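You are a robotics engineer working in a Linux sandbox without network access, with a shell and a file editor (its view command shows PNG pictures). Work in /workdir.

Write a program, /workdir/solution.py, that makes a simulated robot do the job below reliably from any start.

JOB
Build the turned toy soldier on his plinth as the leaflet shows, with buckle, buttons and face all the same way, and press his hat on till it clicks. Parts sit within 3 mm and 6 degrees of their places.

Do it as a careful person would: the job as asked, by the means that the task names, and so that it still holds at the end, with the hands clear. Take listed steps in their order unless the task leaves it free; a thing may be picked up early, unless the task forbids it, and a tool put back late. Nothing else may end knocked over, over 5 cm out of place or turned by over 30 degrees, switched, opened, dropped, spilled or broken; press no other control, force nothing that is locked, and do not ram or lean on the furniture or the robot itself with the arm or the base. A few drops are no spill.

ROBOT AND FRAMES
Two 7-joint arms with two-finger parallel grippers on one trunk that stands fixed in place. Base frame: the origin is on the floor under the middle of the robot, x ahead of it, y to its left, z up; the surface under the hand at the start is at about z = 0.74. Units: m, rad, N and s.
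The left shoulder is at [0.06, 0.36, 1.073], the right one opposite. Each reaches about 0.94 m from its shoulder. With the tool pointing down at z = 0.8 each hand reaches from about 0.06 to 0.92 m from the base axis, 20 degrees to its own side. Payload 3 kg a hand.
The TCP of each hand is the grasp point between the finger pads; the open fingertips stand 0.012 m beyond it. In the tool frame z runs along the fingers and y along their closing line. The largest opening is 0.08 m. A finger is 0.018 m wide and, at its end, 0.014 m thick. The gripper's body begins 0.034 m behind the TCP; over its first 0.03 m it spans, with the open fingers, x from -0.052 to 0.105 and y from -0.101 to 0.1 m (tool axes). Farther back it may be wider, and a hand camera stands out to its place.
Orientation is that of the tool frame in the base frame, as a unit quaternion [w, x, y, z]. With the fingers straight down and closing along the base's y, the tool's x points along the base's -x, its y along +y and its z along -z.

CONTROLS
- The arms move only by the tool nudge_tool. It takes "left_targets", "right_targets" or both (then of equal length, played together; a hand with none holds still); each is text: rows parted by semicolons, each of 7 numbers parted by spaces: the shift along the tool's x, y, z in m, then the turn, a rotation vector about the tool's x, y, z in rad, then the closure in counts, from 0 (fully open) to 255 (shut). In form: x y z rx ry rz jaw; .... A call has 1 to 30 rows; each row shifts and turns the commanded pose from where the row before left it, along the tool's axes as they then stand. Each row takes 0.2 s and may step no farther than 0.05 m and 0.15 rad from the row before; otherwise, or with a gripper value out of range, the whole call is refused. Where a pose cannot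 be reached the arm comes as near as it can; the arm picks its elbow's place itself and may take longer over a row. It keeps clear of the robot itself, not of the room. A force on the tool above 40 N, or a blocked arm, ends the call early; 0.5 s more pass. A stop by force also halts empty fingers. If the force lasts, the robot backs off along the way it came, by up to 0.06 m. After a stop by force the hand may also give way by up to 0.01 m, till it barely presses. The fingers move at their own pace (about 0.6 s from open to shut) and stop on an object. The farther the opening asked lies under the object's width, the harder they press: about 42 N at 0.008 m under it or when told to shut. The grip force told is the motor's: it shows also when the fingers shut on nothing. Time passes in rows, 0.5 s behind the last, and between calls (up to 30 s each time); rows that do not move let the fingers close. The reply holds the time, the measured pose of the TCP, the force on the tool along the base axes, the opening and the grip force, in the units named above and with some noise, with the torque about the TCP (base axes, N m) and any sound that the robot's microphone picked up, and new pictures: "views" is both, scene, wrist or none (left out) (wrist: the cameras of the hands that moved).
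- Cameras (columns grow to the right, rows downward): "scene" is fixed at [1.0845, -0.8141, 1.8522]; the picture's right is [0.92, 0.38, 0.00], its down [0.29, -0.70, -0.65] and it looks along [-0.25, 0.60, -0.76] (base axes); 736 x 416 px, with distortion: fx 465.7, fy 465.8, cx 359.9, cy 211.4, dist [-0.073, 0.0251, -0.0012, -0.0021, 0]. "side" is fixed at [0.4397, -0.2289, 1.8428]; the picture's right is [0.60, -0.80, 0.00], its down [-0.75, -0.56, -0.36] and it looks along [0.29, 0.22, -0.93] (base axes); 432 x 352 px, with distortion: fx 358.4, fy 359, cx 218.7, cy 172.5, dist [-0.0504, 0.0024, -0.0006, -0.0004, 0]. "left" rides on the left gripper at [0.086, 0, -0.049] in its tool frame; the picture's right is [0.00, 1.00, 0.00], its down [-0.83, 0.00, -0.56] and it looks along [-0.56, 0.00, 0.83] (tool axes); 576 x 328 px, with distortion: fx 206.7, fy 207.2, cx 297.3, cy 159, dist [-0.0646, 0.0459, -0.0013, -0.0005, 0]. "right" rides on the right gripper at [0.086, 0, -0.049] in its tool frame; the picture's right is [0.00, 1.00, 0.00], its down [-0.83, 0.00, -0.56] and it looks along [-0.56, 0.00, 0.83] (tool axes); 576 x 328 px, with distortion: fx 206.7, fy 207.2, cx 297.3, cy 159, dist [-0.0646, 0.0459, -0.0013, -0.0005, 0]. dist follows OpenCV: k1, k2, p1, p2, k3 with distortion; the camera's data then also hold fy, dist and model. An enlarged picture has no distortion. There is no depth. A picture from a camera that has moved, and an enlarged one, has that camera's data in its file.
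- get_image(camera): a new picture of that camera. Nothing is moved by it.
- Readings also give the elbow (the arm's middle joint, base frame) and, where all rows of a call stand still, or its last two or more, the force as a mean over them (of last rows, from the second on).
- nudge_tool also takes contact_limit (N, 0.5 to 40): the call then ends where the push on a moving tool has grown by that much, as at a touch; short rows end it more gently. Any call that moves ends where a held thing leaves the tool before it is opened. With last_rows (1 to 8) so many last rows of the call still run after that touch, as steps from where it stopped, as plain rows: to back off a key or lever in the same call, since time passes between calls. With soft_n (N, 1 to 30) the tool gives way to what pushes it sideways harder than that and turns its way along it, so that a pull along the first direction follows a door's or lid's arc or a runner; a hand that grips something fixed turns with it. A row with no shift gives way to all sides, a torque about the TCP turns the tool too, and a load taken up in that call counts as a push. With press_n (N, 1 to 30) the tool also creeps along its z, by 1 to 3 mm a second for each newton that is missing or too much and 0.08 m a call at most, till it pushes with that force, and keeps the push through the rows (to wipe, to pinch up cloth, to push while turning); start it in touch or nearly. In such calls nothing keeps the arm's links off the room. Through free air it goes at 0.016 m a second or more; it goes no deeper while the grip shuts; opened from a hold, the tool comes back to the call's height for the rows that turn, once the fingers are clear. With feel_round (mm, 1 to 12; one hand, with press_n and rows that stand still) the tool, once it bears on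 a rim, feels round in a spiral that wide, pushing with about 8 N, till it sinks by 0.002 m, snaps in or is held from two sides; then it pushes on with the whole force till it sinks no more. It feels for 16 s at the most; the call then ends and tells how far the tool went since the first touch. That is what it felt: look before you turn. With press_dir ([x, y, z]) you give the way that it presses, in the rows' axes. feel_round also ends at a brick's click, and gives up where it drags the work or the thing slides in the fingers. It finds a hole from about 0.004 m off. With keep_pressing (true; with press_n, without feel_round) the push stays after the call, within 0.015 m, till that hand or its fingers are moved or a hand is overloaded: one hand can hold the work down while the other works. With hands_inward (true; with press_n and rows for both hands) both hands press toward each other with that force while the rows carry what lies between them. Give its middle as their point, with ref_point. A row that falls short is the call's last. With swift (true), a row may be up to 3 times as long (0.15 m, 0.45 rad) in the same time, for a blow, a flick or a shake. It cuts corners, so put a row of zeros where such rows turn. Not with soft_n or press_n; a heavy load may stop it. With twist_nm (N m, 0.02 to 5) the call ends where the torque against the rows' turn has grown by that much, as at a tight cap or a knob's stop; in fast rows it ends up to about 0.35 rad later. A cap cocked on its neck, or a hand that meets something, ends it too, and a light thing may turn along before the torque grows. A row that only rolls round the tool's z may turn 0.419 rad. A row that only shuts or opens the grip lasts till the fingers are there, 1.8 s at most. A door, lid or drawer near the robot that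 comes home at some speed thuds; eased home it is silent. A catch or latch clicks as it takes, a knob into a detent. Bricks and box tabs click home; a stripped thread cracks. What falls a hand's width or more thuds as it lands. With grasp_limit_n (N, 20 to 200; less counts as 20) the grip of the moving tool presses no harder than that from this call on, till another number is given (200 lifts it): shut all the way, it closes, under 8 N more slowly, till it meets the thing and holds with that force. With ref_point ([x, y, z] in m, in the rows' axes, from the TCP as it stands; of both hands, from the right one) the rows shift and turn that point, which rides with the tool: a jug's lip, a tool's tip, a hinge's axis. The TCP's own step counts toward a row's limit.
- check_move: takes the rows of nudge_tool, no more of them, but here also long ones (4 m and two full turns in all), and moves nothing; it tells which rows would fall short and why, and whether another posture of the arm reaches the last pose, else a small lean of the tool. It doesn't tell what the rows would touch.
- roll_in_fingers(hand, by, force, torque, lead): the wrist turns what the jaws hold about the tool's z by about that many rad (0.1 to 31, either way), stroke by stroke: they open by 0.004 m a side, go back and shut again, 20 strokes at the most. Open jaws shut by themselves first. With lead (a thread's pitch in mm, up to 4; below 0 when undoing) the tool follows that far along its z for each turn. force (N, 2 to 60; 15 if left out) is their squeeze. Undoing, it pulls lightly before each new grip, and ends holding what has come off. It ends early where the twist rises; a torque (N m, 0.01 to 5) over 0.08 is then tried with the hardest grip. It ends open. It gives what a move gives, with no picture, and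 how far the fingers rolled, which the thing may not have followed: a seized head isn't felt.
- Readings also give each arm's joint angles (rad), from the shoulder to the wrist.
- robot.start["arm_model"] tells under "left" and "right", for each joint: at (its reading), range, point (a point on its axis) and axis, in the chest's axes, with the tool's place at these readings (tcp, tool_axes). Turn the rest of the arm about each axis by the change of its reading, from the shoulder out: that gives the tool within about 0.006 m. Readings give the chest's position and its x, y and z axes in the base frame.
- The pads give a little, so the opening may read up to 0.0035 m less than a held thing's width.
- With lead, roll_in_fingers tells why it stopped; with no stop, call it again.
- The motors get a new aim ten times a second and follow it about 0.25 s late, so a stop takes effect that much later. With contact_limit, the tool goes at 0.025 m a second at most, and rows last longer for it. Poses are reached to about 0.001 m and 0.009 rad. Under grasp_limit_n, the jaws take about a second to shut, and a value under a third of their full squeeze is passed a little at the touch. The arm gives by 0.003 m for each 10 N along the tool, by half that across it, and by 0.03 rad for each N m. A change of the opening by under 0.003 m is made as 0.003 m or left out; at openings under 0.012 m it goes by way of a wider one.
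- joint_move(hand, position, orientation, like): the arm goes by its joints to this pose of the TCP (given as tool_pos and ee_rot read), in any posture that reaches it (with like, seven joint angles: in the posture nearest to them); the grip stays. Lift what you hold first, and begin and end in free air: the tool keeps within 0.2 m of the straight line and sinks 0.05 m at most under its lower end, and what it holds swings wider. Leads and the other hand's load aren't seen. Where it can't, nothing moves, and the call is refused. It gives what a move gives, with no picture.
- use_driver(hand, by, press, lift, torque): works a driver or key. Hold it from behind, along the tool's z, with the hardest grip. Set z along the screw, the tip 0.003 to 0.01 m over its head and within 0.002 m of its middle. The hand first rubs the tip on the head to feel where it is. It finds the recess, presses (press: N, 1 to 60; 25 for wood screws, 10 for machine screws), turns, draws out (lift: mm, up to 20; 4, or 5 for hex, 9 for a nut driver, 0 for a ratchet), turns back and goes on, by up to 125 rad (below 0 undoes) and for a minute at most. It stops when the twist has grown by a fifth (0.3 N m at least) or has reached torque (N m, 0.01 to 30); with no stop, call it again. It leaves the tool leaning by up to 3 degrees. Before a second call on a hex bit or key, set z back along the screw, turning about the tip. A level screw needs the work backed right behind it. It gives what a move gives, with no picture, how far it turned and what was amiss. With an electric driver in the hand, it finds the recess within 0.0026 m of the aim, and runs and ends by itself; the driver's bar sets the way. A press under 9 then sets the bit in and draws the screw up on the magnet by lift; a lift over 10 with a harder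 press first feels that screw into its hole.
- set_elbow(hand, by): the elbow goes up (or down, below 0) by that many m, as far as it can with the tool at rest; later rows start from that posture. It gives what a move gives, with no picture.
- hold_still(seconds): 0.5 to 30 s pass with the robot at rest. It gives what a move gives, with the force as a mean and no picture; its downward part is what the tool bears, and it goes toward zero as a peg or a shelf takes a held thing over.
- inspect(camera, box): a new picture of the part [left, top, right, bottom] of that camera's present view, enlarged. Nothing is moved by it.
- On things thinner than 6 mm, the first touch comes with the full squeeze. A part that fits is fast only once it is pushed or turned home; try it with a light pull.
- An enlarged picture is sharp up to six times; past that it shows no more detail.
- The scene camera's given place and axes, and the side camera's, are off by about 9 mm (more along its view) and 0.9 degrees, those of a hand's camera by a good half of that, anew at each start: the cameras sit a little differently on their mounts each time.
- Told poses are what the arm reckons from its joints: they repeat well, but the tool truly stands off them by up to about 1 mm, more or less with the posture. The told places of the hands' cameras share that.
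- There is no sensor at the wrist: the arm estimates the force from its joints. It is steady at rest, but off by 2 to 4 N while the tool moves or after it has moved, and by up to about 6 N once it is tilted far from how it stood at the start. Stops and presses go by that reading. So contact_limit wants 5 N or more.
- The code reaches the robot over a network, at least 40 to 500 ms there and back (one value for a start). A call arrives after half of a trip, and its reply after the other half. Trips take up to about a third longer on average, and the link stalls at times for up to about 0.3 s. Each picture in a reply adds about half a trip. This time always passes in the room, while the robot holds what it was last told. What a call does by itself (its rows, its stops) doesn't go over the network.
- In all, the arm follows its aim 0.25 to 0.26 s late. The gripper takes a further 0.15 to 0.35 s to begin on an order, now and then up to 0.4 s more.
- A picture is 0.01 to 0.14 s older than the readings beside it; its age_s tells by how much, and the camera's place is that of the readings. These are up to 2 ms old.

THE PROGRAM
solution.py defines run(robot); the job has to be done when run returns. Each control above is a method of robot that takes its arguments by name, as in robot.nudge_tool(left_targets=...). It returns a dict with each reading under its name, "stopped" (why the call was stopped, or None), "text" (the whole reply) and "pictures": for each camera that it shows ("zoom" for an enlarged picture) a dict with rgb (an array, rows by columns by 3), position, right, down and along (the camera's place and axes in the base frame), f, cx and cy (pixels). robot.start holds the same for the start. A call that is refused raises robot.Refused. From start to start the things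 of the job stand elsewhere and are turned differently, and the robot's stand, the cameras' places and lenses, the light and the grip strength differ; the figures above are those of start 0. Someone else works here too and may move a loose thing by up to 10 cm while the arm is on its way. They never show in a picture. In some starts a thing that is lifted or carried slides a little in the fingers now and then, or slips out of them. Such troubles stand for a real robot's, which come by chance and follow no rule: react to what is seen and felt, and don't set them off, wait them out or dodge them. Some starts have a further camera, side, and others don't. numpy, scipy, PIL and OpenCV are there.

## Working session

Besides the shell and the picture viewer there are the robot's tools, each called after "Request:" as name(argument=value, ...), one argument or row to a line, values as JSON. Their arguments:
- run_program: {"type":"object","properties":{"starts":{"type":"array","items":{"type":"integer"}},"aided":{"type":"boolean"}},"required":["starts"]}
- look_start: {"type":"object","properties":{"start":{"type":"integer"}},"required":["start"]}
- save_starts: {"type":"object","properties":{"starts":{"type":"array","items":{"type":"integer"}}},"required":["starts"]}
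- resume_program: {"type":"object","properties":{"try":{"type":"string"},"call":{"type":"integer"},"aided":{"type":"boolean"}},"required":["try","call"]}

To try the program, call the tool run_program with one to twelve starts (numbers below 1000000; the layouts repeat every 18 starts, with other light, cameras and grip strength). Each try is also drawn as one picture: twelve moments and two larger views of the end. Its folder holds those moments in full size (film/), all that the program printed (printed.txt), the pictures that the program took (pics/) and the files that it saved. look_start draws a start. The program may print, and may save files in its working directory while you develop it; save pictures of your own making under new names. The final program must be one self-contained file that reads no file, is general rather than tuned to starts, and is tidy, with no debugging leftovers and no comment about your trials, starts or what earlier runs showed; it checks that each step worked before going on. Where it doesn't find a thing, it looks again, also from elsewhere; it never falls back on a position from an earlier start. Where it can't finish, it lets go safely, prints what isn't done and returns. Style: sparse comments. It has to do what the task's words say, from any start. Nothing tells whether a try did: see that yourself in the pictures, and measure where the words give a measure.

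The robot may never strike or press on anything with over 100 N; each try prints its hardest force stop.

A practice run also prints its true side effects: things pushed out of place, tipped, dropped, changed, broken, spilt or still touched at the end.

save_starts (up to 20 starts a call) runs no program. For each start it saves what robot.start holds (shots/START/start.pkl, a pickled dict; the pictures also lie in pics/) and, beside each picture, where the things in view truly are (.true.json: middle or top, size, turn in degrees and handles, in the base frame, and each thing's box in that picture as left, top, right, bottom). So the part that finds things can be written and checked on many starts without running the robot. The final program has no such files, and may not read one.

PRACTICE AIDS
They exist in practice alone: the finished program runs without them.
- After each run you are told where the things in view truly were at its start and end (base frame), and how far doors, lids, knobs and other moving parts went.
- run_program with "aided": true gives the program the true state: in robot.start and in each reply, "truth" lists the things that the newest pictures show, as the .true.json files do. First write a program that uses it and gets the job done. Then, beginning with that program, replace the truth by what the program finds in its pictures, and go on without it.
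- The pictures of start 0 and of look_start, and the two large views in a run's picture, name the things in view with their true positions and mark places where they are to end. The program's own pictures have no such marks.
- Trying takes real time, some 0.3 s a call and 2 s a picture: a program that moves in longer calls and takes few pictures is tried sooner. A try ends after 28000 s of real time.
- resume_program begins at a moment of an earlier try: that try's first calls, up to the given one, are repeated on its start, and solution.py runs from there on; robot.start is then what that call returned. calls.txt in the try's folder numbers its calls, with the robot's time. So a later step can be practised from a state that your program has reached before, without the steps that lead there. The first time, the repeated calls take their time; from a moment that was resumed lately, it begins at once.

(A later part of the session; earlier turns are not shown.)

```bash
cd /workdir && sed -n 760,1300p solution.py
```

```text
        (0.06, 0, 0.05, 0.075))]
    return np.stack([np.c_[middle, np.full(len(q), r)] for middle, r in balls], 1), T


# ---------------------------------------------------------------- finding things

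def table_tint(view):
    tints = view.tints()
    uv = view.project(lattice((0.2, 0.5, 0), 0.005) + (0.73, 0, TABLE))
    tints = sample(tints, uv[view.inside(uv)][None])[0]
    return np.median(tints[tints[:, 0] < np.percentile(tints[:, 0], 30) + 0.15], axis=0)


def chart(views, paint, points):
    """How likely the paint is at each of a grid of points."""
    total, count = np.zeros(points.shape[:2]), np.zeros(points.shape[:2])
    for view in views:
        uv = view.project(points)
        shown = view.inside(uv)
        total += shown * pick_out(view.paints, paint, uv)
        count += shown
    return total / np.maximum(count, 1)


def plan_grid(z, step, x=(0.5, 1.02), y=(-0.72, 0.8)):
    X, Y = np.meshgrid(np.arange(*x, step), np.arange(*y, step), indexing="ij")
    return np.dstack([X, Y, np.full(X.shape, z)])


def find_top(views):
    """The outline of the table's top, which ends at a wall on the left."""
    grid = plan_grid(TABLE, 0.004, (0.44, 1.04), (-0.9, 0.9))
    wood = (chart(views, WOOD, grid) + chart(views, MAT, grid) > 0.6).astype(np.uint8)
    wood = cv2.morphologyEx(cv2.morphologyEx(wood, cv2.MORPH_CLOSE, np.ones((3, 3))), cv2.MORPH_OPEN, np.ones((7, 7)))
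    patches = cv2.findContours(wood, cv2.RETR_EXTERNAL, cv2.CHAIN_APPROX_SIMPLE)[0]
    j, i = cv2.convexHull(max(patches, key=cv2.contourArea))[:, 0].T
    return grid[i, j, :2]


def within(corners, points):
    """How far inside the convex outline the points lie."""
    sides = unit(np.roll(corners, -1, 0) - corners) @ [[0, 1], [-1, 0]]
    sides *= np.sign(((corners.mean(0) - corners) * sides).sum(1))[:, None]
    return (points[..., :2] @ sides.T - (corners * sides).sum(1)).min(-1)


def find_leaflet(views):
    shape, best = SHAPES["leaflet"], (0, None)
    shifts = lattice((0.06, 0.35, 0), (0.004, 0.006, 1))
    for yaw in np.arange(-12, 13, 3) * DEG:
        T = pose((0.94, 0, TABLE), rot_z(yaw))
        score = edge_match([shape] * len(views), T, views, shifts, 4 * MM) * paint_match(shape, T, views, shifts)
        best = max(best, (score.max(), shifted(T, shifts[score.argmax()])), key=lambda b: b[0])
    T, share = fit([shape] * len(views), best[1], views, [0.01, 0.01, 0.001, 0.003, 0.003, 0.05], np.array([8, 5, 3, 2]) * MM)
    return Thing("leaflet", T, share, berth=0.012)


def find_boards(views):
    grid = plan_grid(TABLE + 0.009, 0.002)
    mat = cv2.morphologyEx((chart(views, MAT, grid) > 0.5).astype(np.uint8), cv2.MORPH_OPEN, np.ones((5, 5)))
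    boards = []
    for contour in sorted(cv2.findContours(mat, cv2.RETR_EXTERNAL, cv2.CHAIN_APPROX_SIMPLE)[0], key=cv2.contourArea)[::-1]:
        (j, i), sides, angle = cv2.minAreaRect(contour)
        if not 0.2 < min(sides) * 0.002 <= max(sides) * 0.002 < 0.33:
            continue
        tries = []
        for kind, quarter in [("body board", 0), ("body board", 1)] + [("head board", k) for k in range(4)]:
            shapes = [SHAPES[kind]] * len(views)
            T = pose((*grid[int(i), int(j), :2], TABLE), rot_z(quarter * np.pi / 2 - angle * DEG))
            shifts = lattice((0.016, 0.016, 0), 0.002)
            T = shifted(T, shifts[edge_match(shapes, T, views, shifts, 2.5 * MM).argmax()])
            T, share = fit(shapes, T, views, [0.01, 0.01, 0.0005, 0.001, 0.001, 0.05], np.array([5, 3, 2, 1.5]) * MM)
            tries.append(Thing(kind, T, share * paint_match(SHAPES[kind], T, views, count=200)[0], berth=0.0))
        boards.append(max(tries, key=lambda t: t.score))
    return boards


def refitted(thing, views):
    """The board or leaflet at the place nearby where its outline agrees best with the views."""
    flat, shapes = thing.kind in FLAT, [thing.shape] * len(views)
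    shifts = lattice((0.016 * flat, 0.016 * flat, 0), 0.002)
    T = shifted(thing.T, shifts[edge_match(shapes, thing.T, views, shifts, 1.5 * MM, 400).argmax()])
    doubt = [0.01, 0.01, 0.0003, 0.001, 0.001 if flat else 0.02, 0.05]
    T, share = fit(shapes, T, views, doubt, np.array([6, 4, 2.5, 1.5]) * MM, 1 * MM)
    return Thing(thing.kind, T, share * paint_match(thing.shape, T, views, count=200)[0], berth=thing.berth)


def ground_points(view, uv, z):
    rays = np.c_[(uv - view.centre) / view.f, np.ones(len(uv))] @ view.camera[:3, :3].T
    return view.camera[:3, 3] + rays * ((z - view.camera[2, 3]) / np.minimum(rays[:, 2], -0.05))[:, None]


def clues(views, paint, room, spacing, anyhow):
    """Places on the table, a little apart, where the views show a patch of the paint that nothing known explains."""
    places = []
    for view in views:
        size = max(3, int(0.005 * view.scale(ground_points(view, view.centre[None], TABLE)[0])))
        patch = cv2.blur((view.paints[paint] > 0.9).astype(np.float32), (size, size)) > 0.85
        depth = cv2.distanceTransform(patch.astype(np.uint8), cv2.DIST_L2, 3)[::size // 2 + 1, ::size // 2 + 1]
        uv = np.argwhere(depth)[:, ::-1] * (size // 2 + 1.0)
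        points = ground_points(view, uv, TABLE - 0.01)
        keep = np.flatnonzero(within(room.top, points) > 0.008)
        known = [t for t in room.things if t.kind not in FLAT and (not anyhow or paint in t.shape.spots[:, 7])]
        for shape, T in view.blockers + [(t.shape, t.T) for t in known]:
            keep = keep[~hidden(points[keep], view.camera[:3, 3], shape, T, 4 * MM)]
        places.append(np.c_[ground_points(view, uv[keep], TABLE + 0.02), depth[depth > 0][keep] / size])
    places, chosen = np.concatenate(places), []
    while len(places):
        chosen.append(places[places[:, 3].argmax(), :3])
        places = places[np.linalg.norm(places[:, :3] - chosen[-1], axis=1) > spacing]
    return chosen


def views_of(point, radius, views, most=3):
    """The views that show the ball round the point best."""
    probes = point + radius * np.array([(0, 0, 0), (1, 0, 0), (-1, 0, 0), (0, 1, 0), (0, -1, 0), (0, 0, 1)])
    worth = []
    for view in views:
        shown = view.inside(view.project(probes))
        for shape, T in view.blockers if shown.any() else ():
            shown &= ~hidden(probes, view.camera[:3, 3], shape, T, 0.0)
        worth.append((shown.mean() > 0.6) * shown.mean() ** 2 * view.scale(point))
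    return [views[k] for k in np.argsort(worth)[::-1][:most] if worth[k] > 0.4 * max(worth)]


def rest_turns(kind, tilts, spins):
    for tilt, spin in itertools.product(tilts, spins):
        if tilt % 180 or kind == "yoke":
            yaws = np.arange(0, 180 if kind in ("leg", "yoke") and tilt <= 90 else 360, 15)
        else:
            yaws = [0]
        yield from (rot_z(yaw * DEG) @ rot_x(tilt * DEG) @ rot_z(spin * DEG) for yaw in yaws)


def resting(shape, R, place, height=TABLE):
    return pose((*(place - R @ shape.middle)[:2], height - (shape.edges[:, :3] @ R[2]).min()), R)


def likeness(shape, T, views, tolerance, shifts=np.zeros((1, 3)), count=200):
    return edge_match([shape] * len(views), T, views, shifts, tolerance, count) * paint_match(shape, T, views, shifts, count)


def best_spin(kind, T, views, tolerance):
    """The part turned about its own axis to where it looks as in the pictures."""
    if not KINDS[kind].fold or kind == "yoke":
        return T
    turns = [T @ pose(R=rot_z(a * DEG)) for a in np.arange(0, 360 / KINDS[kind].fold, 10)]
    return max(turns, key=lambda t: likeness(SHAPES[kind], t, views, tolerance)[0])


def stands_out(kind, T, views):
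    """The share of the part's surroundings in the views that has not its own paint."""
    same = []
    for view in views:
        uv = view.project(apply(T, SHAPES[kind].edges[:, :3]))
        hull = cv2.convexHull(uv.astype(np.float32))[:, 0]
        hull = np.r_[hull, hull[:1]]
        way = np.r_[0, np.cumsum(np.linalg.norm(np.diff(hull, axis=0), axis=1))]
        ring = np.c_[[np.interp(np.linspace(0, way[-1], 40), way, c) for c in hull.T]].T
        ring += unit(ring - ring.mean(0)) * 0.004 * view.scale(T[:3, 3])
        same.extend(pick_out(view.paints, KINDS[kind].paint, ring[view.inside(ring)]) > 0.9)
    return 1 - np.mean(same) if same else 0.0


def search(kind, place, views, tilts, heights=None, spins=(0,)):
    """The part of that kind that agrees best with the views, near the place."""
    shape, tries = SHAPES[kind], []
    reach = 0.012 + 0.4 * shape.size
    heights = (0, 0.009, 0.017)[:2 + (kind == "brim")] if heights is None else heights
    shifts = np.concatenate([lattice((reach, reach, 0), 0.0025) + z * UP for z in heights])
    for R in rest_turns(kind, tilts, spins):
        T = resting(shape, R, place)
        score = paint_match(shape, T, views, shifts, 50)
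        likely = shifts[score > max(0.4, 0.7 * score.max())]
        if len(likely):
            score = score[score > max(0.4, 0.7 * score.max())] * edge_match([shape] * len(views), T, views, likely, 2 * MM)
            tries.append((score.max(), shifted(T, likely[score.argmax()])))
    tries.sort(key=lambda t: -t[0])
    unlike = [t for t in tries if angle_between(t[1][:3, 2], tries[0][1][:3, 2]) > 0.8]
    found = [Thing(kind, None, 0.0)]
    for score, T in tries[:1] + unlike[:1]:
        if score > max(0.2, 0.6 * tries[0][0]):
            shapes, doubt = [shape] * len(views), [0.01, 0.01, 0.003, 0.1, 0.1, 0.2]
            T = fit(shapes, T, views, doubt, np.array([4, 2.5]) * MM, 1 * MM)[0]
            T = best_spin(kind, T, views, 1.2 * MM)
            T, share = fit(shapes, T, views, doubt, np.array([2.5, 1.5, 1]) * MM, 1 * MM)
            found.append(Thing(kind, T, share * paint_match(shape, T, views, count=200)[0] * stands_out(kind, T, views) ** 2))
    return max(found, key=lambda thing: thing.score)


def pin_down(thing, views, thorough=False):
    """The pose of a loose part from close views, whichever way it lies."""
    kind = KINDS[thing.kind]
    tilts = kind.tilts + (11, 22) * (kind.bands[0][2] > 30) + kind.fallen * bool(thorough or thing.T[2, 2] < 0.8)
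    found = search(thing.kind, thing.middle, views, tilts, spins=range(0, 360 // kind.fold, 30) if thorough else (0,))
    tries = [Thing(thing.kind, None, 0.0)]
    for T in [thing.T] + [found.T] * (found.T is not None):
        shapes, doubt = [thing.shape] * len(views), [0.01, 0.01, 0.003, 0.1, 0.1, 0.1]
        T = fit(shapes, T, views, doubt, np.array([3, 2, 1.2]) * MM, 0.3 * MM)[0]
        T = best_spin(thing.kind, T, views, 0.6 * MM)
        T, share = fit(shapes, T, views, doubt, np.array([1.5, 1, 0.6, 0.4]) * MM, 0.3 * MM)
        tries.append(Thing(thing.kind, T, share * paint_match(thing.shape, T, views, count=200)[0]))
    best = max(tries, key=lambda t: t.score)
    if best.score < 0.5 and kind.fold and len(views) > 1 and not thorough:
        return pin_down(thing, views, True)
    return best


def still_there(thing, views):
    near = views_of(thing.middle, 0.012, views)
    return bool(near) and likeness(thing.shape, thing.T, near, 1.5 * MM, lattice((0.003, 0.003, 0.003), 0.0015)).max() > 0.35


def overlap(a, b):
    depth = min(u.shape.distance(apply(inv(u.T) @ v.T, v.shape.spots[::7, :3] * 0.8 + 0.2 * v.shape.middle)).min()
                for u, v in ((a, b), (b, a)))
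    return depth < -2 * MM or np.linalg.norm((a.middle - b.middle)[:2]) < 0.01


def find_parts(views, room, wanted, fallen=False, anyhow=False):
    """Adds to the room the wanted parts that the views show, the large ones first."""
    for group in LOOKALIKES:
        seen = []
        for kind in set(group) & set(wanted):
            tilts = ANY_TILT if anyhow else KINDS[kind].tilts + fallen * KINDS[kind].fallen
            for place in clues(views, KINDS[kind].paint, room, max(0.022, SHAPES[kind].size), anyhow):
                near = views_of(place, 0.012, views)
                if near:
                    seen.append(search(kind, place, near, tilts, (0, 0.009, 0.021, 0.037) if anyhow else None))
        for thing in sorted(seen, key=lambda t: -t.score):
            if thing.score > 0.22 and thing.kind in wanted and not any(overlap(thing, t) for t in room.things if t.kind in KINDS):
                wanted.remove(thing.kind)
                room.things.append(thing)


# ---------------------------------------------------------------- one arm, its hand and its camera

class Trouble(Exception):
    """A step did not work out and may be tried anew."""


def shortest_way(postures, tolls, clear):
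    """The shortest chain of clear ways from the first posture to the second, or None."""
    length, checked = np.abs(postures[:, None] - postures).max(-1) + tolls + tolls[:, None], set()
    for _ in range(400):
        cost, onward = dijkstra(length, indices=1, return_predecessors=True)
        if np.isinf(cost[0]):
            break
        way = [0]
        while way[-1] != 1:
            way.append(onward[way[-1]])
        for a, b in sorted(set(zip(way, way[1:])) - checked):
            if not clear(postures[a], postures[b]):
                length[a, b] = length[b, a] = np.inf
                break
            checked.add((a, b))
        else:
            return postures[way[1:]]
    return None


class Hand:
    def __init__(self, robot, name, room):
        self.robot, self.name, self.room = robot, name, room
        start = robot.start
        self.chain = Chain(start["arm_model"][name], pose(start["chest position"], np.array(start["chest axes"]).T))
        self.side = 1 if name == "left" else -1
        self.lens = start["pictures"][name]
        self.mount, self.wood, self.offset = MOUNT, None, np.zeros(3)
        self.jaw, self.opening, self.load, self.held, self.snapped = 0, WIDEST, None, 0.0, False
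        self.partner, self.refused = np.zeros((0, 4)), []
        self.rng = np.random.default_rng(0)
        self.note(start)
        self.aim = self.tcp

    def note(self, reply):
        w, x, y, z = reply[self.name + "_ee_rot"]
        self.told = pose(reply[self.name + "_tool_pos"], Rotation.from_quat([x, y, z, w]).as_matrix())
        self.q = np.array(reply[self.name + "_joint angles"])
        self.width = reply[self.name + "_width"]
        self.settled, self.parked = False, False
        self.snapped |= bool(re.search(r"heard:.*(snap|click)", reply["text"]))
        if self.load and "left the tool" in (reply["stopped"] or ""):
            self.load = None
            raise Trouble("the part has slipped out of the fingers")
        return reply["stopped"]

    @property
    def tcp(self):
        """The tool's pose as the camera's readings have it."""
        return shifted(self.told, self.offset)

    # ---- straight moves

    def glide(self, *goals, step=0.02, **options):
        """Moves straight through the goals; returns why it was stopped, if it was."""
        rows, at = [], self.aim
        for goal in goals:
            turn = rotvec(at[:3, :3].T @ goal[:3, :3])
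            shift = goal[:3, 3] - at[:3, 3]
            n = max(1, int(np.ceil(max(np.linalg.norm(shift) / step, np.linalg.norm(turn) / 0.08))))
            for _ in range(n):
                rows.append(np.r_[at[:3, :3].T @ shift / n, turn / n])
                at = at @ pose(rows[-1][:3], rot(rows[-1][3:]))
        for k in range(0, len(rows), 30):
            text = "; ".join(" ".join(f"{v:.6f}" for v in row) + f" {self.jaw}" for row in rows[k:k + 30])
            stopped = self.note(self.robot.nudge_tool(**{self.name + "_targets": text}, **options))
            if stopped:
                self.aim = self.tcp
                return stopped
        self.aim = at
        return None

    def move(self, *goals, **options):
        stopped = self.glide(*goals, **options)
        if stopped:
            raise Trouble(stopped)

    def home_in(self, goal, point=np.zeros(3)):
        """Moves on till the point of the tool truly stands where the goal has it."""
        self.move(goal, step=0.008)
        for _ in range(3):
            miss = apply(goal, point) - apply(self.tcp, point)
            if np.linalg.norm(miss) < 0.6 * MM or np.linalg.norm(miss) > 0.005:
                break
            self.move(shifted(self.aim, 0.7 * miss))

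    def open_to(self, width, **options):
        before, self.jaw = self.jaw, int(np.clip(round(255 * (1 - width / WIDEST)), 0, 255))
        if self.jaw != before:
            self.glide(self.aim, **options)

    def back_off(self):
        self.move(backed(self.aim, 0.012), step=0.003)
        self.move(backed(self.aim, 0.038), step=0.01)

    def withdraw(self):
        """Backs out of a tight place after a mishap, and finds out whether the load is still there."""
        self.settled = False
        self.settle()
        self.aim = self.tcp
        if self.width < 0.6 * self.held:
            self.load = None
        if not self.load and self.width < self.opening:
            self.open_to(self.opening)
        for _ in range(3):
            if not self.free(self.q[None])[0]:
                self.glide(shifted(self.aim, 0.03 * UP) if self.load else backed(self.aim, 0.025), step=0.004)

    def settle(self):
        if not self.settled:
            self.note(self.robot.hold_still(seconds=0.5))
            self.settled = True

    # ---- moves by the joints

    def postures(self, targets, tries=10, travel=0.15):
        """The best clear posture for each target, and its cost (infinite if there is none)."""
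        chain, n = self.chain, len(targets)
        seeds = np.tile(self.q, (n, tries, 1))
        seeds[:, 1:] = self.rng.uniform((-0.9, 0, -1.2, 1.0, -2.6, 0, -3.4), (0.9, 1, 1.2, 2.2, 2.6, 1.3, 1.8),
                                        (n, tries - 1, 7))
        seeds[:, 1:4, :6] = (0.3, 0.6, 0.0, 1.6, 0.0, 0.8)
        seeds[:, 1:4, 6] = (0.5, -1.3, -3.0)
        q, reached = chain.solve(np.repeat(targets, tries, 0), seeds.reshape(-1, 7))
        cost = np.full(len(q), np.inf)
        if reached.any():
            cost[reached] = self.posture_cost(q[reached]) + travel * np.abs(q[reached] - self.q).max(1)
        q, cost = q.reshape(n, tries, 7), cost.reshape(n, tries)
        best = cost.argmin(1)
        return q[np.arange(n), best], cost[np.arange(n), best]

    def arm_gap(self, q):
        """How far the arm's links stay from the room, the parked arm and refused postures; and the tool's poses."""
        balls, T = arm_balls(self.chain, q)
        gap = (self.room.gap(balls[:, :-3, :3], far=0.15) - balls[:, :-3, 3]).min(1)
        apart = np.linalg.norm(balls[:, :, None, :3] - self.partner[:, :3], axis=-1) - balls[:, :, None, 3] - self.partner[:, 3]
        for posture in self.refused:
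            gap = np.minimum(gap, 0.04 * np.abs(q - posture).max(1))
        return np.minimum(gap, apart.min((1, 2), initial=1.0)), T

    def posture_cost(self, q):
        gap = self.arm_gap(q)[0]
        room = np.minimum(q - self.chain.low, self.chain.high - q)
        cost = (np.maximum(0.35 - room, 0) ** 2).sum(1) * 12 + 3 * np.maximum(0.95 - q[:, 3], 0) ** 2
        cost += 0.25 * q[:, 2] ** 2 + 0.05 * q[:, 4] ** 2 + 20 * np.maximum(0.05 - gap, 0)
        return np.where(gap > 0.008, cost, np.inf)

    def body(self, dense=True):
        points = [PALM_POINTS[dense], finger_points(self.width, dense)]
        if self.load:
            points.append(apply(self.load.T, self.load.shape.spots[::5 if dense else 30, :3]))
        return np.concatenate(points)

    def way_clear(self, a, b, wary=False):
        """Whether the way between two postures is clear, or at least no tighter than near its ends.

        A wary way also keeps the load well over the table."""
        travelled = np.linspace(0, np.abs(b - a).max(), int(np.abs(b - a).max() / 0.04) + 2)
        arm, T = self.arm_gap(np.linspace(a, b, len(travelled)))
        inside = within(self.room.top, T[:, :3, 3]) if wary else np.zeros(1)
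        if inside.min() < min(inside[0], inside[-1], 0.1) - 0.015:
            return False
        for dense in (False, True):
            gap = np.minimum(arm + 0.01, self.room.gap(spread(T, self.body(dense))).min(1))
            wanted = np.minimum(gap[0] + 0.05 * travelled, gap[-1] + 0.05 * travelled[::-1]) - 0.002
            if (gap < np.minimum(wanted, 0.022) - (0 if dense else 0.02)).any():
                return False
        return True

    def waypoints(self, ends):
        """Free postures above both ends of a way and between them, and some scattered about those."""
        frames, raised = self.chain.forward(ends)[0], []
        for rise, back, T in itertools.product((0.04, 0.08, 0.14, 0.2, 0.28), (0.0, 0.5, 1.0), frames):
            raised.append(shifted(T, rise * (UP + back * unit((self.chain.shoulder - T[:3, 3]) * [1, 1, 0]))))
        q, reached = self.chain.solve(np.array(raised), np.tile(ends, (15, 1)))
        between = np.tile(np.linspace(*ends, 6)[1:-1], (4, 1))
        frames = self.chain.forward(between)[0]
        line = np.linspace(*self.chain.forward(ends)[0][:, :3, 3], 6)[1:-1]
        frames[:, :3, 3] = np.concatenate([line + rise * UP for rise in (0.03, 0.08, 0.14, 0.22)])
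        between, found = self.chain.solve(frames, between)
        scattered = np.linspace(*ends, 60)[self.rng.permutation(60)] + self.rng.normal((0, -0.3, 0, 0, 0, 0, 0), 0.25, (60, 7))
        q = np.r_[q[reached], between[found], np.clip(scattered, self.chain.low + 0.15, self.chain.high - 0.15)]
        x, _, z = self.chain.forward(q)[0][:, :3, 3].T
        return q[self.free(q, 0.008) & (q[:, 3] > ELBOW_STRAIGHTEST) & (x > 0.25) & (z > TABLE)][:55]

    def route(self, goal):
        """Postures to pass through on a clear way to the goal posture."""
        if self.way_clear(self.q, goal, bool(self.load)):
            return [goal]
        ends = np.array([self.q, goal])
        for wary in (True, False, False)[not self.load:]:
            stops = np.r_[ends, self.waypoints(ends)]
            places = self.chain.forward(stops)[0][:, :3, 3]
            rise = np.maximum(places[:, 2] - places[:2, 2].max(), 0)
            inside = within(self.room.top, places) if wary else np.zeros(len(stops))
            good = (rise < 0.32) & (inside > min(*inside[:2], 0.1) - 0.015)
            way = shortest_way(stops[good], 0.15 + 4 * rise[good], partial(self.way_clear, wary=wary))
            if way is not None:
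                return way
        raise Trouble(f"no clear way for the {self.name} arm")

    def free(self, q, spare=0.0):
        arm, T = self.arm_gap(q)
        return (arm > 0.01) & (self.room.gap(spread(T, self.body())).min(1) > 0.012 + spare)

    def swing_to(self, goal, frame=None):
        """Goes by the joints, in halves where the way is long, bowed or refused; tells whether it got there."""
        frames = self.chain.forward(np.linspace(self.q, goal, 9))[0]
        way, span = frames[:, :3, 3], np.abs(goal - self.q).max()
        bow = np.linalg.norm(way - np.linspace(way[0], way[-1], 9), axis=1).max()
        if span < 1.6 and bow < 0.1 and way[:, 2].min() > way[::8, 2].min() - 0.03:
            aim = frames[-1] if frame is None else frame
            x, y, z, w = Rotation.from_matrix(aim[:3, :3]).as_quat().tolist()
            try:
                stopped = self.note(self.robot.joint_move(hand=self.name, position=(aim[:3, 3] - self.offset).tolist(),
                                                          orientation=[w, x, y, z], like=goal.tolist()))
            except self.robot.Refused:
                if span < 0.5:
                    self.refused.append(goal)
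                    return False
            else:
                self.aim = self.tcp if stopped else aim
                if stopped:
                    raise Trouble(stopped)
                return frame is not None or np.abs(goal - self.q).max() < 0.2
        return self.swing_to((self.q + goal) / 2) and self.swing_to(goal, frame)

    def travel(self, target, near=None):
        for _ in range(5):
            q, reached = (None, [False]) if near is None else self.chain.solve(target[None], near[None], margin=0.02)
            if not reached[0] or any(np.abs(q - posture).max() < 0.1 for posture in self.refused):
                q, cost = self.postures(target[None], 24)
                if np.isinf(cost[0]):
                    break
            *stops, goal = self.route(q[0])
            if all(self.swing_to(stop) for stop in stops) and self.swing_to(goal, target):
                return
        raise Trouble(f"out of the {self.name} arm's reach")

    def park(self):
        if not self.parked:
            self.travel(pose((0.37, 0.34 * self.side, 1.07), DOWN))
            self.parked = True

    # ---- pictures

    def pixel(self, point):
        """Where a point lies in the camera's whole picture, and how far off it is."""
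        x, y, z = apply(inv(self.tcp @ self.mount), point)
        r2 = min((x * x + y * y) / z ** 2, 1.5)
        gain = (1 + self.lens["dist"][0] * r2 + self.lens["dist"][1] * r2 ** 2) * self.lens["f"] / z
        return np.array([self.lens["cx"] + gain * x, self.lens["cy"] + gain * y]), z

    def snap(self, point, radius, skip=()):
        """An enlarged picture of the ball of that radius round the point."""
        self.settle()
        centre, depth = self.pixel(point)
        size = np.array(self.lens["rgb"].shape[1::-1]) - 1
        half = size / 2 / np.clip(size[1] / 2 / (self.lens["f"] * radius / max(depth, 0.02)), 1, 6)
        centre = np.clip(centre, half, size - half)
        return self.picture([*(centre - half), *(centre + half)], skip)

    def picture(self, window=None, skip=()):
        self.settle()
        window = window or [0, 0, *(np.array(self.lens["rgb"].shape[1::-1]) - 1)]
        shot = self.robot.inspect(camera=self.name, box=[int(round(v)) for v in window])["pictures"]["zoom"]
        tool = pose(shot["position"], squared(np.c_[shot["right"], shot["down"], shot["along"]])) @ inv(MOUNT)
        self.aim = shifted(self.aim, tool[:3, 3] - self.tcp[:3, 3])
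        self.offset = tool[:3, 3] - self.told[:3, 3]
        blockers = [(fingers_shape(round(self.width / MM)), tool)] + self.room.blockers(skip)
        if self.load and self.load not in skip:
            blockers.append((self.load.shape, tool @ self.load.T))
        return View(shot["rgb"], shot["f"], (shot["cx"], shot["cy"]), tool @ self.mount, blockers, self.wood, tool)

    def viewpoint(self, point, distance, yaw, lean):
        """The tool's pose for a look at the point along a line that leans from the vertical."""
        R = rot_z(yaw) @ rot_y(CAMERA_PITCH - lean) @ DOWN
        sight = rot_z(yaw) @ [np.sin(lean), 0, -np.cos(lean)]
        return pose(point - distance * sight - R @ self.mount[:3, 3], R)

    def look_at(self, thing, earlier, leans=(12, 35, 52), front=False, skip=()):
        """Goes where the thing, or its front, shows well and from a new side, and takes a picture of it."""
        point, size = thing.middle, thing.shape.size
        tools = np.array([self.viewpoint(point, distance + size, yaw * DEG, lean * DEG) for distance in (0.135, 0.19)
                          for lean in leans for yaw in range(0, 360, 30)])
        eyes = (tools @ self.mount)[:, :3, 3]
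        q, cost = self.postures(tools, 5)
        cost += 8 * np.linalg.norm(eyes - point, axis=1) + 2 * abs(unit(eyes - point)[:, 2] - 0.78)
        cost += 3 * (1 + unit(eyes - point) @ thing.T[:3, 1]) * front
        if earlier:
            apart = np.arccos(np.clip(unit(eyes - point) @ unit(np.array([v.camera[:3, 3] for v in earlier]) - point).T, -1, 1))
            cost += 3 * np.maximum(1.1 - apart.min(1), 0)
        probes = apply(thing.T, thing.shape.corners[::len(thing.shape.corners) // 20])
        for k in np.argsort(cost)[:20]:
            covered = [hidden(probes, eyes[k], shape, T, 0.0) for shape, T in self.room.blockers([thing])]
            cost[k] += 4 * np.any(covered, axis=0).mean() - 100 if self.free(q[k][None])[0] else np.inf
        if cost.min() > 0:
            raise Trouble(f"no place to look at the {thing.kind} from")
        self.travel(tools[cost.argmin()], q[cost.argmin()])
        return self.snap(point, size + 0.012, [thing, *skip])
```

```bash
cd /workdir && sed -n 1300,1620p solution.py
```

```text
        return self.snap(point, size + 0.012, [thing, *skip])


# ---------------------------------------------------------------- choosing a grip

@dataclass
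class Grips:
    """Tool poses in the part's frame, by turn and by place on the pads, and how poor a hold each is."""
    poses: np.ndarray
    cost: np.ndarray
    width: float
    opening: float


@lru_cache(None)
def side_grips(kind, band=0, rough=False):
    """A rough grip may press on buckle, buttons or nose; it will do to shift a part, but not to build it in."""
    low, high, width = KINDS[kind].bands[band]
    fold = KINDS[kind].fold
    sides = [a for a in range(0, 360 // fold, 15) if fold == 2 or rough or abs(a % 180 - 90) <= 30] if fold else [0]
    steepest = 150 if rough or not fold else 70
    middles = np.array([(x, 0, z) for x in (-5, -2.5, 0, 2.5, 5) for z in np.arange(3, 11.1)])
    line = np.linspace(low - high, high - low, 21)[:, None] / 2
    poses, costs = [], []
    for side, pitch in itertools.product(sides, range(-steepest, steepest + 1, 10)):
        R = rot_z(side * DEG) @ rot_y(pitch * DEG) @ DOWN
        p = middles[:, None] + line * R[2]
        on_pad = (abs(p[..., 0]) < 7.5) & (p[..., 2] > -5) & (p[..., 2] < np.minimum(11.6, 17 - abs(p[..., 0])))
        held = on_pad.mean(1) * (high - low)
        poses.append([pose(((low + high) / 2 * UP - R @ m) * MM, R) for m in middles])
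        cost = 1.2 * (1 - held / (high - low)) + 0.03 * np.hypot(middles[:, 0], middles[:, 2] - 3)
        cost += fold == 1 and abs(side % 180 - 90) > 30
        if not rough:
            _, down, along = apply(inv(poses[-1][0] @ MOUNT), -0.03 * UP)
            cost += 0.15 * (pitch * DEG) ** 2 + 4 * max(np.arctan2(-down, along) - 0.45, 0)
            cost += 2 * max(0.7 - angle_between(R @ MOUNT[:3, 3], UP), 0) * (not KINDS[kind].steady)
        cost[(held < min(4.0, 0.9 * (high - low))) | (middles[:, 0] != 0) & (pitch == 0)] = np.inf
        costs.append(cost)
    return Grips(np.array(poses), np.array(costs), width * MM, (width + (10 if fold == 1 else 7)) * MM)


def end_grips(kind):
    """Grips that close along the part's axis; the yoke is taken by its plate, beside the peg."""
    length, beside = (0.009, 0.024) if kind == "yoke" else (SHAPES[kind].height, 0.0)
    depths = {"arm": (5, 7, 8, 9, 10), "yoke": (-2, 0, 2, 4, 6)}.get(kind, (3, 6, 9, 11, 13))
    middles = np.array([(x, 0, z) for x in (-7, -6, -5, -4, -2, 0, 2, 4, 5, 6, 7) for z in depths]) * MM
    turns = [rot_z(a * DEG) @ rot_x(s * np.pi / 2) for s in SIDES for a in (range(0, 360, 20) if beside else [0])]
    poses = [[pose((beside, 0, length / 2) - R @ m, R) for m in middles] for R in turns]
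    cost = 150 * np.maximum(abs(middles[:, 0]) + 0.003, middles[:, 2])
    return Grips(np.array(poses), np.tile(cost, (len(turns), 1)), length, min(length + 0.008, WIDEST))


def spins(kind, T, steps=24):
    """All poses that the part's symmetry makes the same as T."""
    ways_up = [T, T @ pose(SHAPES[kind].height * UP, rot_x(np.pi))] if kind == "leg" and abs(T[2, 2]) < 0.7 else [T]
    return [U @ pose(R=rot_z(a)) for U in ways_up for a in np.linspace(0, 2 * np.pi, KINDS[kind].fold or steps, endpoint=False)]


def turned_about(T, pivot, R):
    return pose(pivot, R) @ pose(-pivot) @ T


def backed(T, by):
    return T @ pose((0, 0, -by))


class Site:
    """The cost of each grip on a thing in any of several poses, worked out closely only on demand."""

    def __init__(self, hand, thing, grips, poses, cost, opening, rise, taking):
        self.hand, self.thing, self.opening, self.rise, self.taking = hand, thing, opening, rise, taking
        self.tools = poses[:, None] @ grips[:, :, None]
        self.dip = 1.1 * CLEARANCE * taking  # to take a flat part deeply, the fingertips may graze what it lies on
        self.cost = cost + np.zeros(self.tools.shape[:3])
        lowest = (self.tools[..., 2, :3] @ finger_points(opening, dense=False).T).min(-1) + self.tools[..., 2, 3]
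        self.cost[(self.tools[..., 2, 2] > 0.2) | (lowest + self.dip < TABLE + CLEARANCE)] = np.inf
        turn, which = np.nonzero(np.isfinite(self.cost).any(1))
        tools = self.tools[turn, np.where(np.isfinite(self.cost), lowest, 0)[turn, :, which].argmax(1), which]
        clear = hand.room.gap(spread(tools, PALM_POINTS[False]), [thing], far=0.001).min(1) > -0.002
        tools[:, :3, 3] += 0.005 * unit(hand.chain.shoulder - tools[:, :3, 3])
        self.q, reach = np.zeros((*self.cost.shape[::2], 7)), np.full(len(tools), np.inf)
        if clear.any():
            self.q[turn[clear], which[clear]], reach[clear] = hand.postures(tools[clear], 5, travel=0.03)
        for failed in hand.room.mishaps:
            reach += 1.5 * (np.linalg.norm((tools - failed) * (1, 1, 1, 10), axis=(1, 2)) < 0.45)
        self.cost[turn, :, which] += reach[:, None]
        self.tight, self.stage = np.zeros(self.cost.shape), np.zeros(self.cost.shape, int)

    def total(self):
        return self.cost + self.tight + 0.05 * (2 - self.stage)

    def narrow(self):
        """Drops the turns that are no good; tells which are left."""
        kept = np.isfinite(self.cost + self.tight).any((1, 2))
        self.tools, self.cost, self.q, self.tight, self.stage = (
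            a[kept] for a in (self.tools, self.cost, self.q, self.tight, self.stage))
        return kept

    def best(self):
        """The index of the cheapest grip and pose that are clear, if there is one."""
        while np.isfinite(self.total().min()):
            index = np.unravel_index(self.total().argmin(), self.cost.shape)
            if self.stage[index] == 2:
                return index
            self.refine(index)
        return None

    def refine(self, index):
        """First the hand in all grips of that turn at once, then this grip with its ways in and out."""
        if self.stage[index] == 0:
            index = (index[0], np.flatnonzero(np.isfinite(self.cost[index[0], :, index[2]])), index[2])
            gap = self.gaps(self.tools[index])
            gap *= self.hand.chain.solve(self.tools[index], np.tile(self.q[index[::2]], (len(gap), 1)), 12)[1]
        else:
            tool = self.tools[index]
            raised = np.array([shifted(tool, s * self.rise * UP) for s in (0.15, 0.4, 0.7, 1)])
            gap = min(self.gaps(np.array([backed(tool, d) for d in (0, 0.008, 0.018, 0.032, 0.05)])).min(),
                      self.gaps(raised, carrying=True).min())
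            gap *= self.hand.chain.solve(np.array([backed(tool, 0.05), raised[-1]]), np.tile(self.q[index[::2]], (2, 1)))[1].all()
        self.tight[index] = np.where(gap > CLEARANCE, 0.5 * (1 - gap / 0.008) ** 2, np.inf)
        self.stage[index] += 1

    def gaps(self, tools, carrying=False):
        room, thing = self.hand.room, self.thing
        fingers, own = spread(tools, finger_points(self.opening)), self.taking and not carrying
        gap = room.gap(fingers + self.dip * UP, [thing], far=0.008).min(1)
        gap = np.minimum(gap, room.palm_gap(tools, [] if own else [thing]) - 0.002)
        return np.where(thing.shape.distance(apply(inv(thing.T), fingers)).min(1) > CLEARANCE, gap, 0) if own else gap


@dataclass
class Plan:
    hand: Hand
    cost: float
    grips: Grips
    opening: float
    take: np.ndarray  # the tool in the frame of the thing as it lies
    grip: np.ndarray  # the tool in the frame of the thing once it is held
    end: np.ndarray
    postures: list
    rough: bool


def plan_move(hand, thing, grips, endings, rise, held=None, opening=None):
    """The best grip that takes the thing and leaves it in one of the end poses for that grip's turn, or None.

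    The closing fingers may first turn the thing into the pose that it is held in."""
    starts, opening = spins(thing.kind, thing.T if held is None else held, 72 if opening else 24), opening or grips.opening
    take = Site(hand, thing, grips.poses, np.array([starts]), grips.cost[..., None], opening, 0.03, True)
    if take.best() is None:
        return None
    poses = grips.poses[take.narrow()]
    ends, extra = endings(poses[:, 0, :3, :3])
    possible = np.where(np.isfinite(take.total()).any(2), 0, np.inf)
    sites = [take, Site(hand, thing, poses, ends, possible[..., None] + extra[:, None], grips.opening, rise, False)]
    for _ in range(3000):
        costs = [site.total() for site in sites]
        total = costs[0].min(2) + costs[1].min(2)
        if np.isinf(total.min()):
            break
        g = np.unravel_index(total.argmin(), total.shape)
        picks = [(*g, cost[g].argmin()) for cost in costs]
        stages = [site.stage[index] for site, index in zip(sites, picks)]
        if min(stages) == 2:
            return Plan(hand, total[g], grips, opening, inv(thing.T) @ take.tools[picks[0]], poses[g], ends[picks[1][::2]],
                        [site.q[index[::2]] for site, index in zip(sites, picks)], held is not None)
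        sites[np.argmin(stages)].refine(picks[np.argmin(stages)])
    return None


def plan_onward(hand, endings, rise):
    """The best end pose for the load as it now sits in the fingers, or None."""
    grip = inv(hand.load.T)
    ends, extra = endings(grip[None, :3, :3])
    site = Site(hand, Thing(hand.load.kind, hand.tcp @ hand.load.T), grip[None, None], ends, extra, hand.opening, rise, False)
    index = site.best()
    return index and Plan(hand, site.total()[index], None, hand.opening, None, grip, ends[index[::2]],
                          [None, site.q[index[::2]]], False)


def seatings(step, seat, turns):
    """For each turn of a grip: poses to let the part go in, and their costs."""
    drops = (0.001, 0.006, 0.012) if step.depth > 40 else (0.001,)
    ends = np.tile([shifted(T, drop * UP) for drop in drops for T in spins(step.kind, seat)], (len(turns), 1, 1, 1))
    return ends, 40 * (ends[..., 2, 3] - seat[2, 3])


def plan_step(hand, thing, step, seat):
    return plan_move(hand, thing, side_grips(step.kind), partial(seatings, step, seat), step.depth * MM + 0.015)


def free_spots(room, thing, hands):
    """Level places that lie well clear of everything else, within easy reach of all these hands."""
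    size, ring = thing.shape.size, np.linspace(0, 2 * np.pi, 16, endpoint=False)
    ring = np.c_[np.cos(ring), np.sin(ring), 0 * ring] * (size + 0.006) + 0.002 * UP
    spots = np.concatenate([plan_grid(z, 0.015).reshape(-1, 3) for z in (TABLE, TABLE + 0.009)])
    level = (abs(room.gap(spots[:, None] + ring, [thing]) - 0.002) < 0.001).all(1)
    spots = spots[level & (within(room.top, spots) > size + 0.015)]
    apart = np.min([np.linalg.norm((spots - t.middle)[:, :2], axis=1) - t.shape.size - 0.05 * t.built
                    for t in room.things if t is not thing and t.kind in KINDS], axis=0) - size
    apart = np.minimum(apart, room.gap(spots + 0.03 * UP, [thing], far=0.021) * 4 - 0.014)
    cost = 25 * np.maximum(0.07 - apart, 0) + 8 * np.maximum(spots[:, 1] + 0.2 - room.wall, 0)
    cost += sum(8 * abs(np.linalg.norm((spots - hand.chain.shoulder)[:, :2], axis=1) - 0.62) for hand in hands)
    cost += 2 * np.linalg.norm(spots - thing.middle, axis=1) + 20 * np.maximum(0.07 - within(room.top, spots), 0)
    cost += 0.5 * sum(np.linalg.norm((spots - tool[:3, 3])[:, :2], axis=1) < 0.06 for tool in room.mishaps)
    cost[apart < 0.015] = np.inf
    for _ in range(3):
        if np.isfinite(cost.min()):
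            spot = spots[cost.argmin()]
            cost[np.linalg.norm(spots - spot, axis=1) < 0.07] = np.inf
            yield spot


def put_downs(thing, spot, builder, anyhow, turns):
    """For each turn of a grip: poses at the spot with the closing line level, and their costs.

    Best is upright or near enough to fall upright, then lying with the top toward the builder's shoulder."""
    kind, shape, away = KINDS[thing.kind], thing.shape, unit((spot - builder.chain.shoulder) * (1, 1, 0))
    tools, drops = zip(*[(rot_z(heading(away) + yaw * DEG) @ rot_y(pitch * DEG) @ DOWN, drop) for yaw in range(0, 360, 45)
                         for pitch in range(-40, 81, 10) for drop in (0.0, 0.01)[:1 + anyhow]])
    R = np.array(tools) @ turns.transpose(0, 2, 1)[:, None]
    tilt, fallen = np.round(np.arccos(R[..., 2, 2].clip(-1, 1)) / DEG), thing.T[2, 2] < 0.7
    cost = np.full(tilt.shape, 8.0 if anyhow else np.inf) + tilt / 90
    for rest in [t for t in kind.tilts + kind.fallen if 70 < t < 140 and (fallen or not kind.steady)]:
        lying = 2 + 0.6 * np.arccos((-R[..., 2] @ away).clip(-1, 1)) ** 2 + abs(tilt - rest) / 8 + max(rest - 100, 0) / 5
        cost = np.where(abs(tilt - rest) <= 16, np.minimum(lying, cost), cost)
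    if kind.steady:
        standing = 1.5 * tilt / kind.steady + 0.3 * (R[..., 0] @ away) ** 2 * (kind.fold == 1)
        cost = np.where(tilt <= kind.steady * (fallen or anyhow), standing, cost)
    poses = np.tile(np.eye(4), (*tilt.shape, 1, 1))
    poses[..., :3, :3], poses[..., :3, 3] = R, spot - R @ shape.middle
    poses[..., 2, 3] = spot[2] + np.where(tilt < 70, 0.001, 0.003) + drops - (R[..., 2, :] @ shape.edges[::5, :3].T).min(-1)
    return poses, cost + 200 * np.array(drops)


def rough_holds(room, thing):
    """Ways to take the thing, the plainest first: grips, the pose it turns into as the fingers shut, the opening."""
    kind = KINDS[thing.kind]
    families = [side_grips(thing.kind, band, True) for band in range(len(kind.bands))]
    yield from ((grips, thing.T, grips.opening) for grips in families)
    if thing.kind == "yoke" and thing.T[2, 2] < -0.3:
        yield end_grips("yoke"), resting(thing.shape, swing(thing.T[:3, 2], thing.T[:3, 2] * (1, 1, 0)) @ thing.T[:3, :3],
                                         thing.middle, apply(thing.T, thing.shape.corners)[:, 2].min()), 0.045
    if abs(thing.T[2, 2]) < 0.5 and not kind.fold:
        if thing.kind in ("arm", "boot", "leg"):
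            axis, grips = thing.T[:3, 2], end_grips(thing.kind)
            yield grips, thing.T, grips.opening
            if abs(axis[2]) < 0.13:
                yield grips, turned_about(thing.T, thing.T[:3, 3], swing(axis, axis * (1, 1, 0))), grips.opening
        for leeway, skew in itertools.product((0.002, 0.012), (15, -15, 30, -30, 45, -45, 58, -58)):
            for grips, (low, high, _) in zip(families, kind.bands):
                pivot = apply(thing.T, (low + high) / 2 * MM * UP)
                turned_by = [turned_about(thing.T, pivot, rot_z(s * skew * DEG)) for s in (0.5, 1)]
                opening = grips.width / np.cos(skew * DEG) + 0.022 * abs(np.tan(skew * DEG)) + 0.007
                if opening < WIDEST and room.gap(spread(np.array(turned_by), thing.shape.spots[:, :3]), [thing]).min() > -leeway:
                    yield grips, turned_by[1], opening


def plan_shift(hand, thing, builder):
    """A move to a free place where the builder can take the thing well."""
    spots = list(free_spots(hand.room, thing, {hand, builder}))
    for (grips, held, opening), spot in itertools.product(rough_holds(hand.room, thing), spots):
        plan = plan_move(hand, thing, grips, partial(put_downs, thing, spot, builder, False), 0.03, held, opening)
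        if plan:
            return plan
    return None


def plan_unload(hand, builder):
    thing = Thing(hand.load.kind, hand.tcp @ hand.load.T)
    for spot in free_spots(hand.room, thing, {hand, builder}):
        plan = plan_onward(hand, partial(put_downs, thing, spot, builder, True), 0.03)
        if plan:
            return plan
    raise Trouble(f"no place to set the {thing.kind} down")


def centred(lying, grip):
    """How a part will sit in the tool once the fingers have shut on its sides: midway and square to them."""
    axis, point = lying[:3, 2], apply(lying, grip[2, 3] * UP)
    return shifted(turned_about(lying, point, swing(axis, axis * (1, 0, 1))), (0, -point[1], 0))


def side_views(hand, tool, point):
    """Two poses of the tool, near the given one and turned alike, from which the point shows well and from two sides."""
    probes = point + lattice((0.016, 0.016, 0), 0.016) - 0.004 * UP
    blockers = [(fingers_shape(round(hand.width / MM)), np.eye(4)), (hand.load.shape, hand.load.T)]
    best = (0.0, [tool])
    for pitch in (0, 20, -20, 40, -40):
        tools = np.array([shifted(tool @ pose(R=rot_y(pitch * DEG)), shift + 0.03 * UP)
                          for shift in lattice((0.06, 0.06, 0.015), 0.03)])
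        q, reached = hand.chain.solve(tools, np.tile(hand.q, (len(tools), 1)), 12)
        worth = 1.0 * (reached & hand.free(q) & hand.free((q + hand.q) / 2))
        for k in np.flatnonzero(worth):
            local = apply(inv(tools[k]), probes)
            seen = apply(inv(hand.mount), local)
            shown = (abs(seen[:, :2]) < seen[:, 2:] * (1.0, 0.62)).all(1)
            for shape, T in blockers:
                shown &= ~hidden(local, hand.mount[:3, 3], shape, T, 1 * MM)
            worth[k] = shown.mean() * 0.15 / np.linalg.norm(seen, axis=1).mean()
        sights = unit((tools @ hand.mount)[:, :3, 3] - point)
        pairs = np.outer(worth, worth) * np.minimum(np.linalg.norm(sights[:, None] - sights, axis=-1) + 0.01, 0.7)
        best = max(best, (pairs.max(), tools[list(np.unravel_index(pairs.argmax(), pairs.shape))]), key=lambda b: b[0])
        if best[0] > 0.15:
            break
    return best[1]


# ---------------------------------------------------------------- the job

def measure(thing, views, doubt, slack=0.2 * MM, axes=np.eye(3), first=2.0):
    """Fits the thing's outline closely; gives its pose and the share of the outline that was found."""
    reaches = np.array([first, 1.2, 0.8, 0.5, 0.4]) * MM
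    return fit([thing.shape] * len(views), thing.T, views, doubt, reaches, slack, axes)


def nudged(thing, views, extent, axes=np.eye(3), step=0.001):
    """The thing, shifted to where its outline agrees best with the views."""
    shifts = lattice(extent, step) @ axes.T
    score = likeness(thing.shape, thing.T, views, 0.8 * step, shifts, 120 if thing.kind in KINDS else 400)
    return Thing(thing.kind, shifted(thing.T, shifts[(score - 5 * np.linalg.norm(shifts, axis=1)).argmax()]), shape=thing.shape)
```

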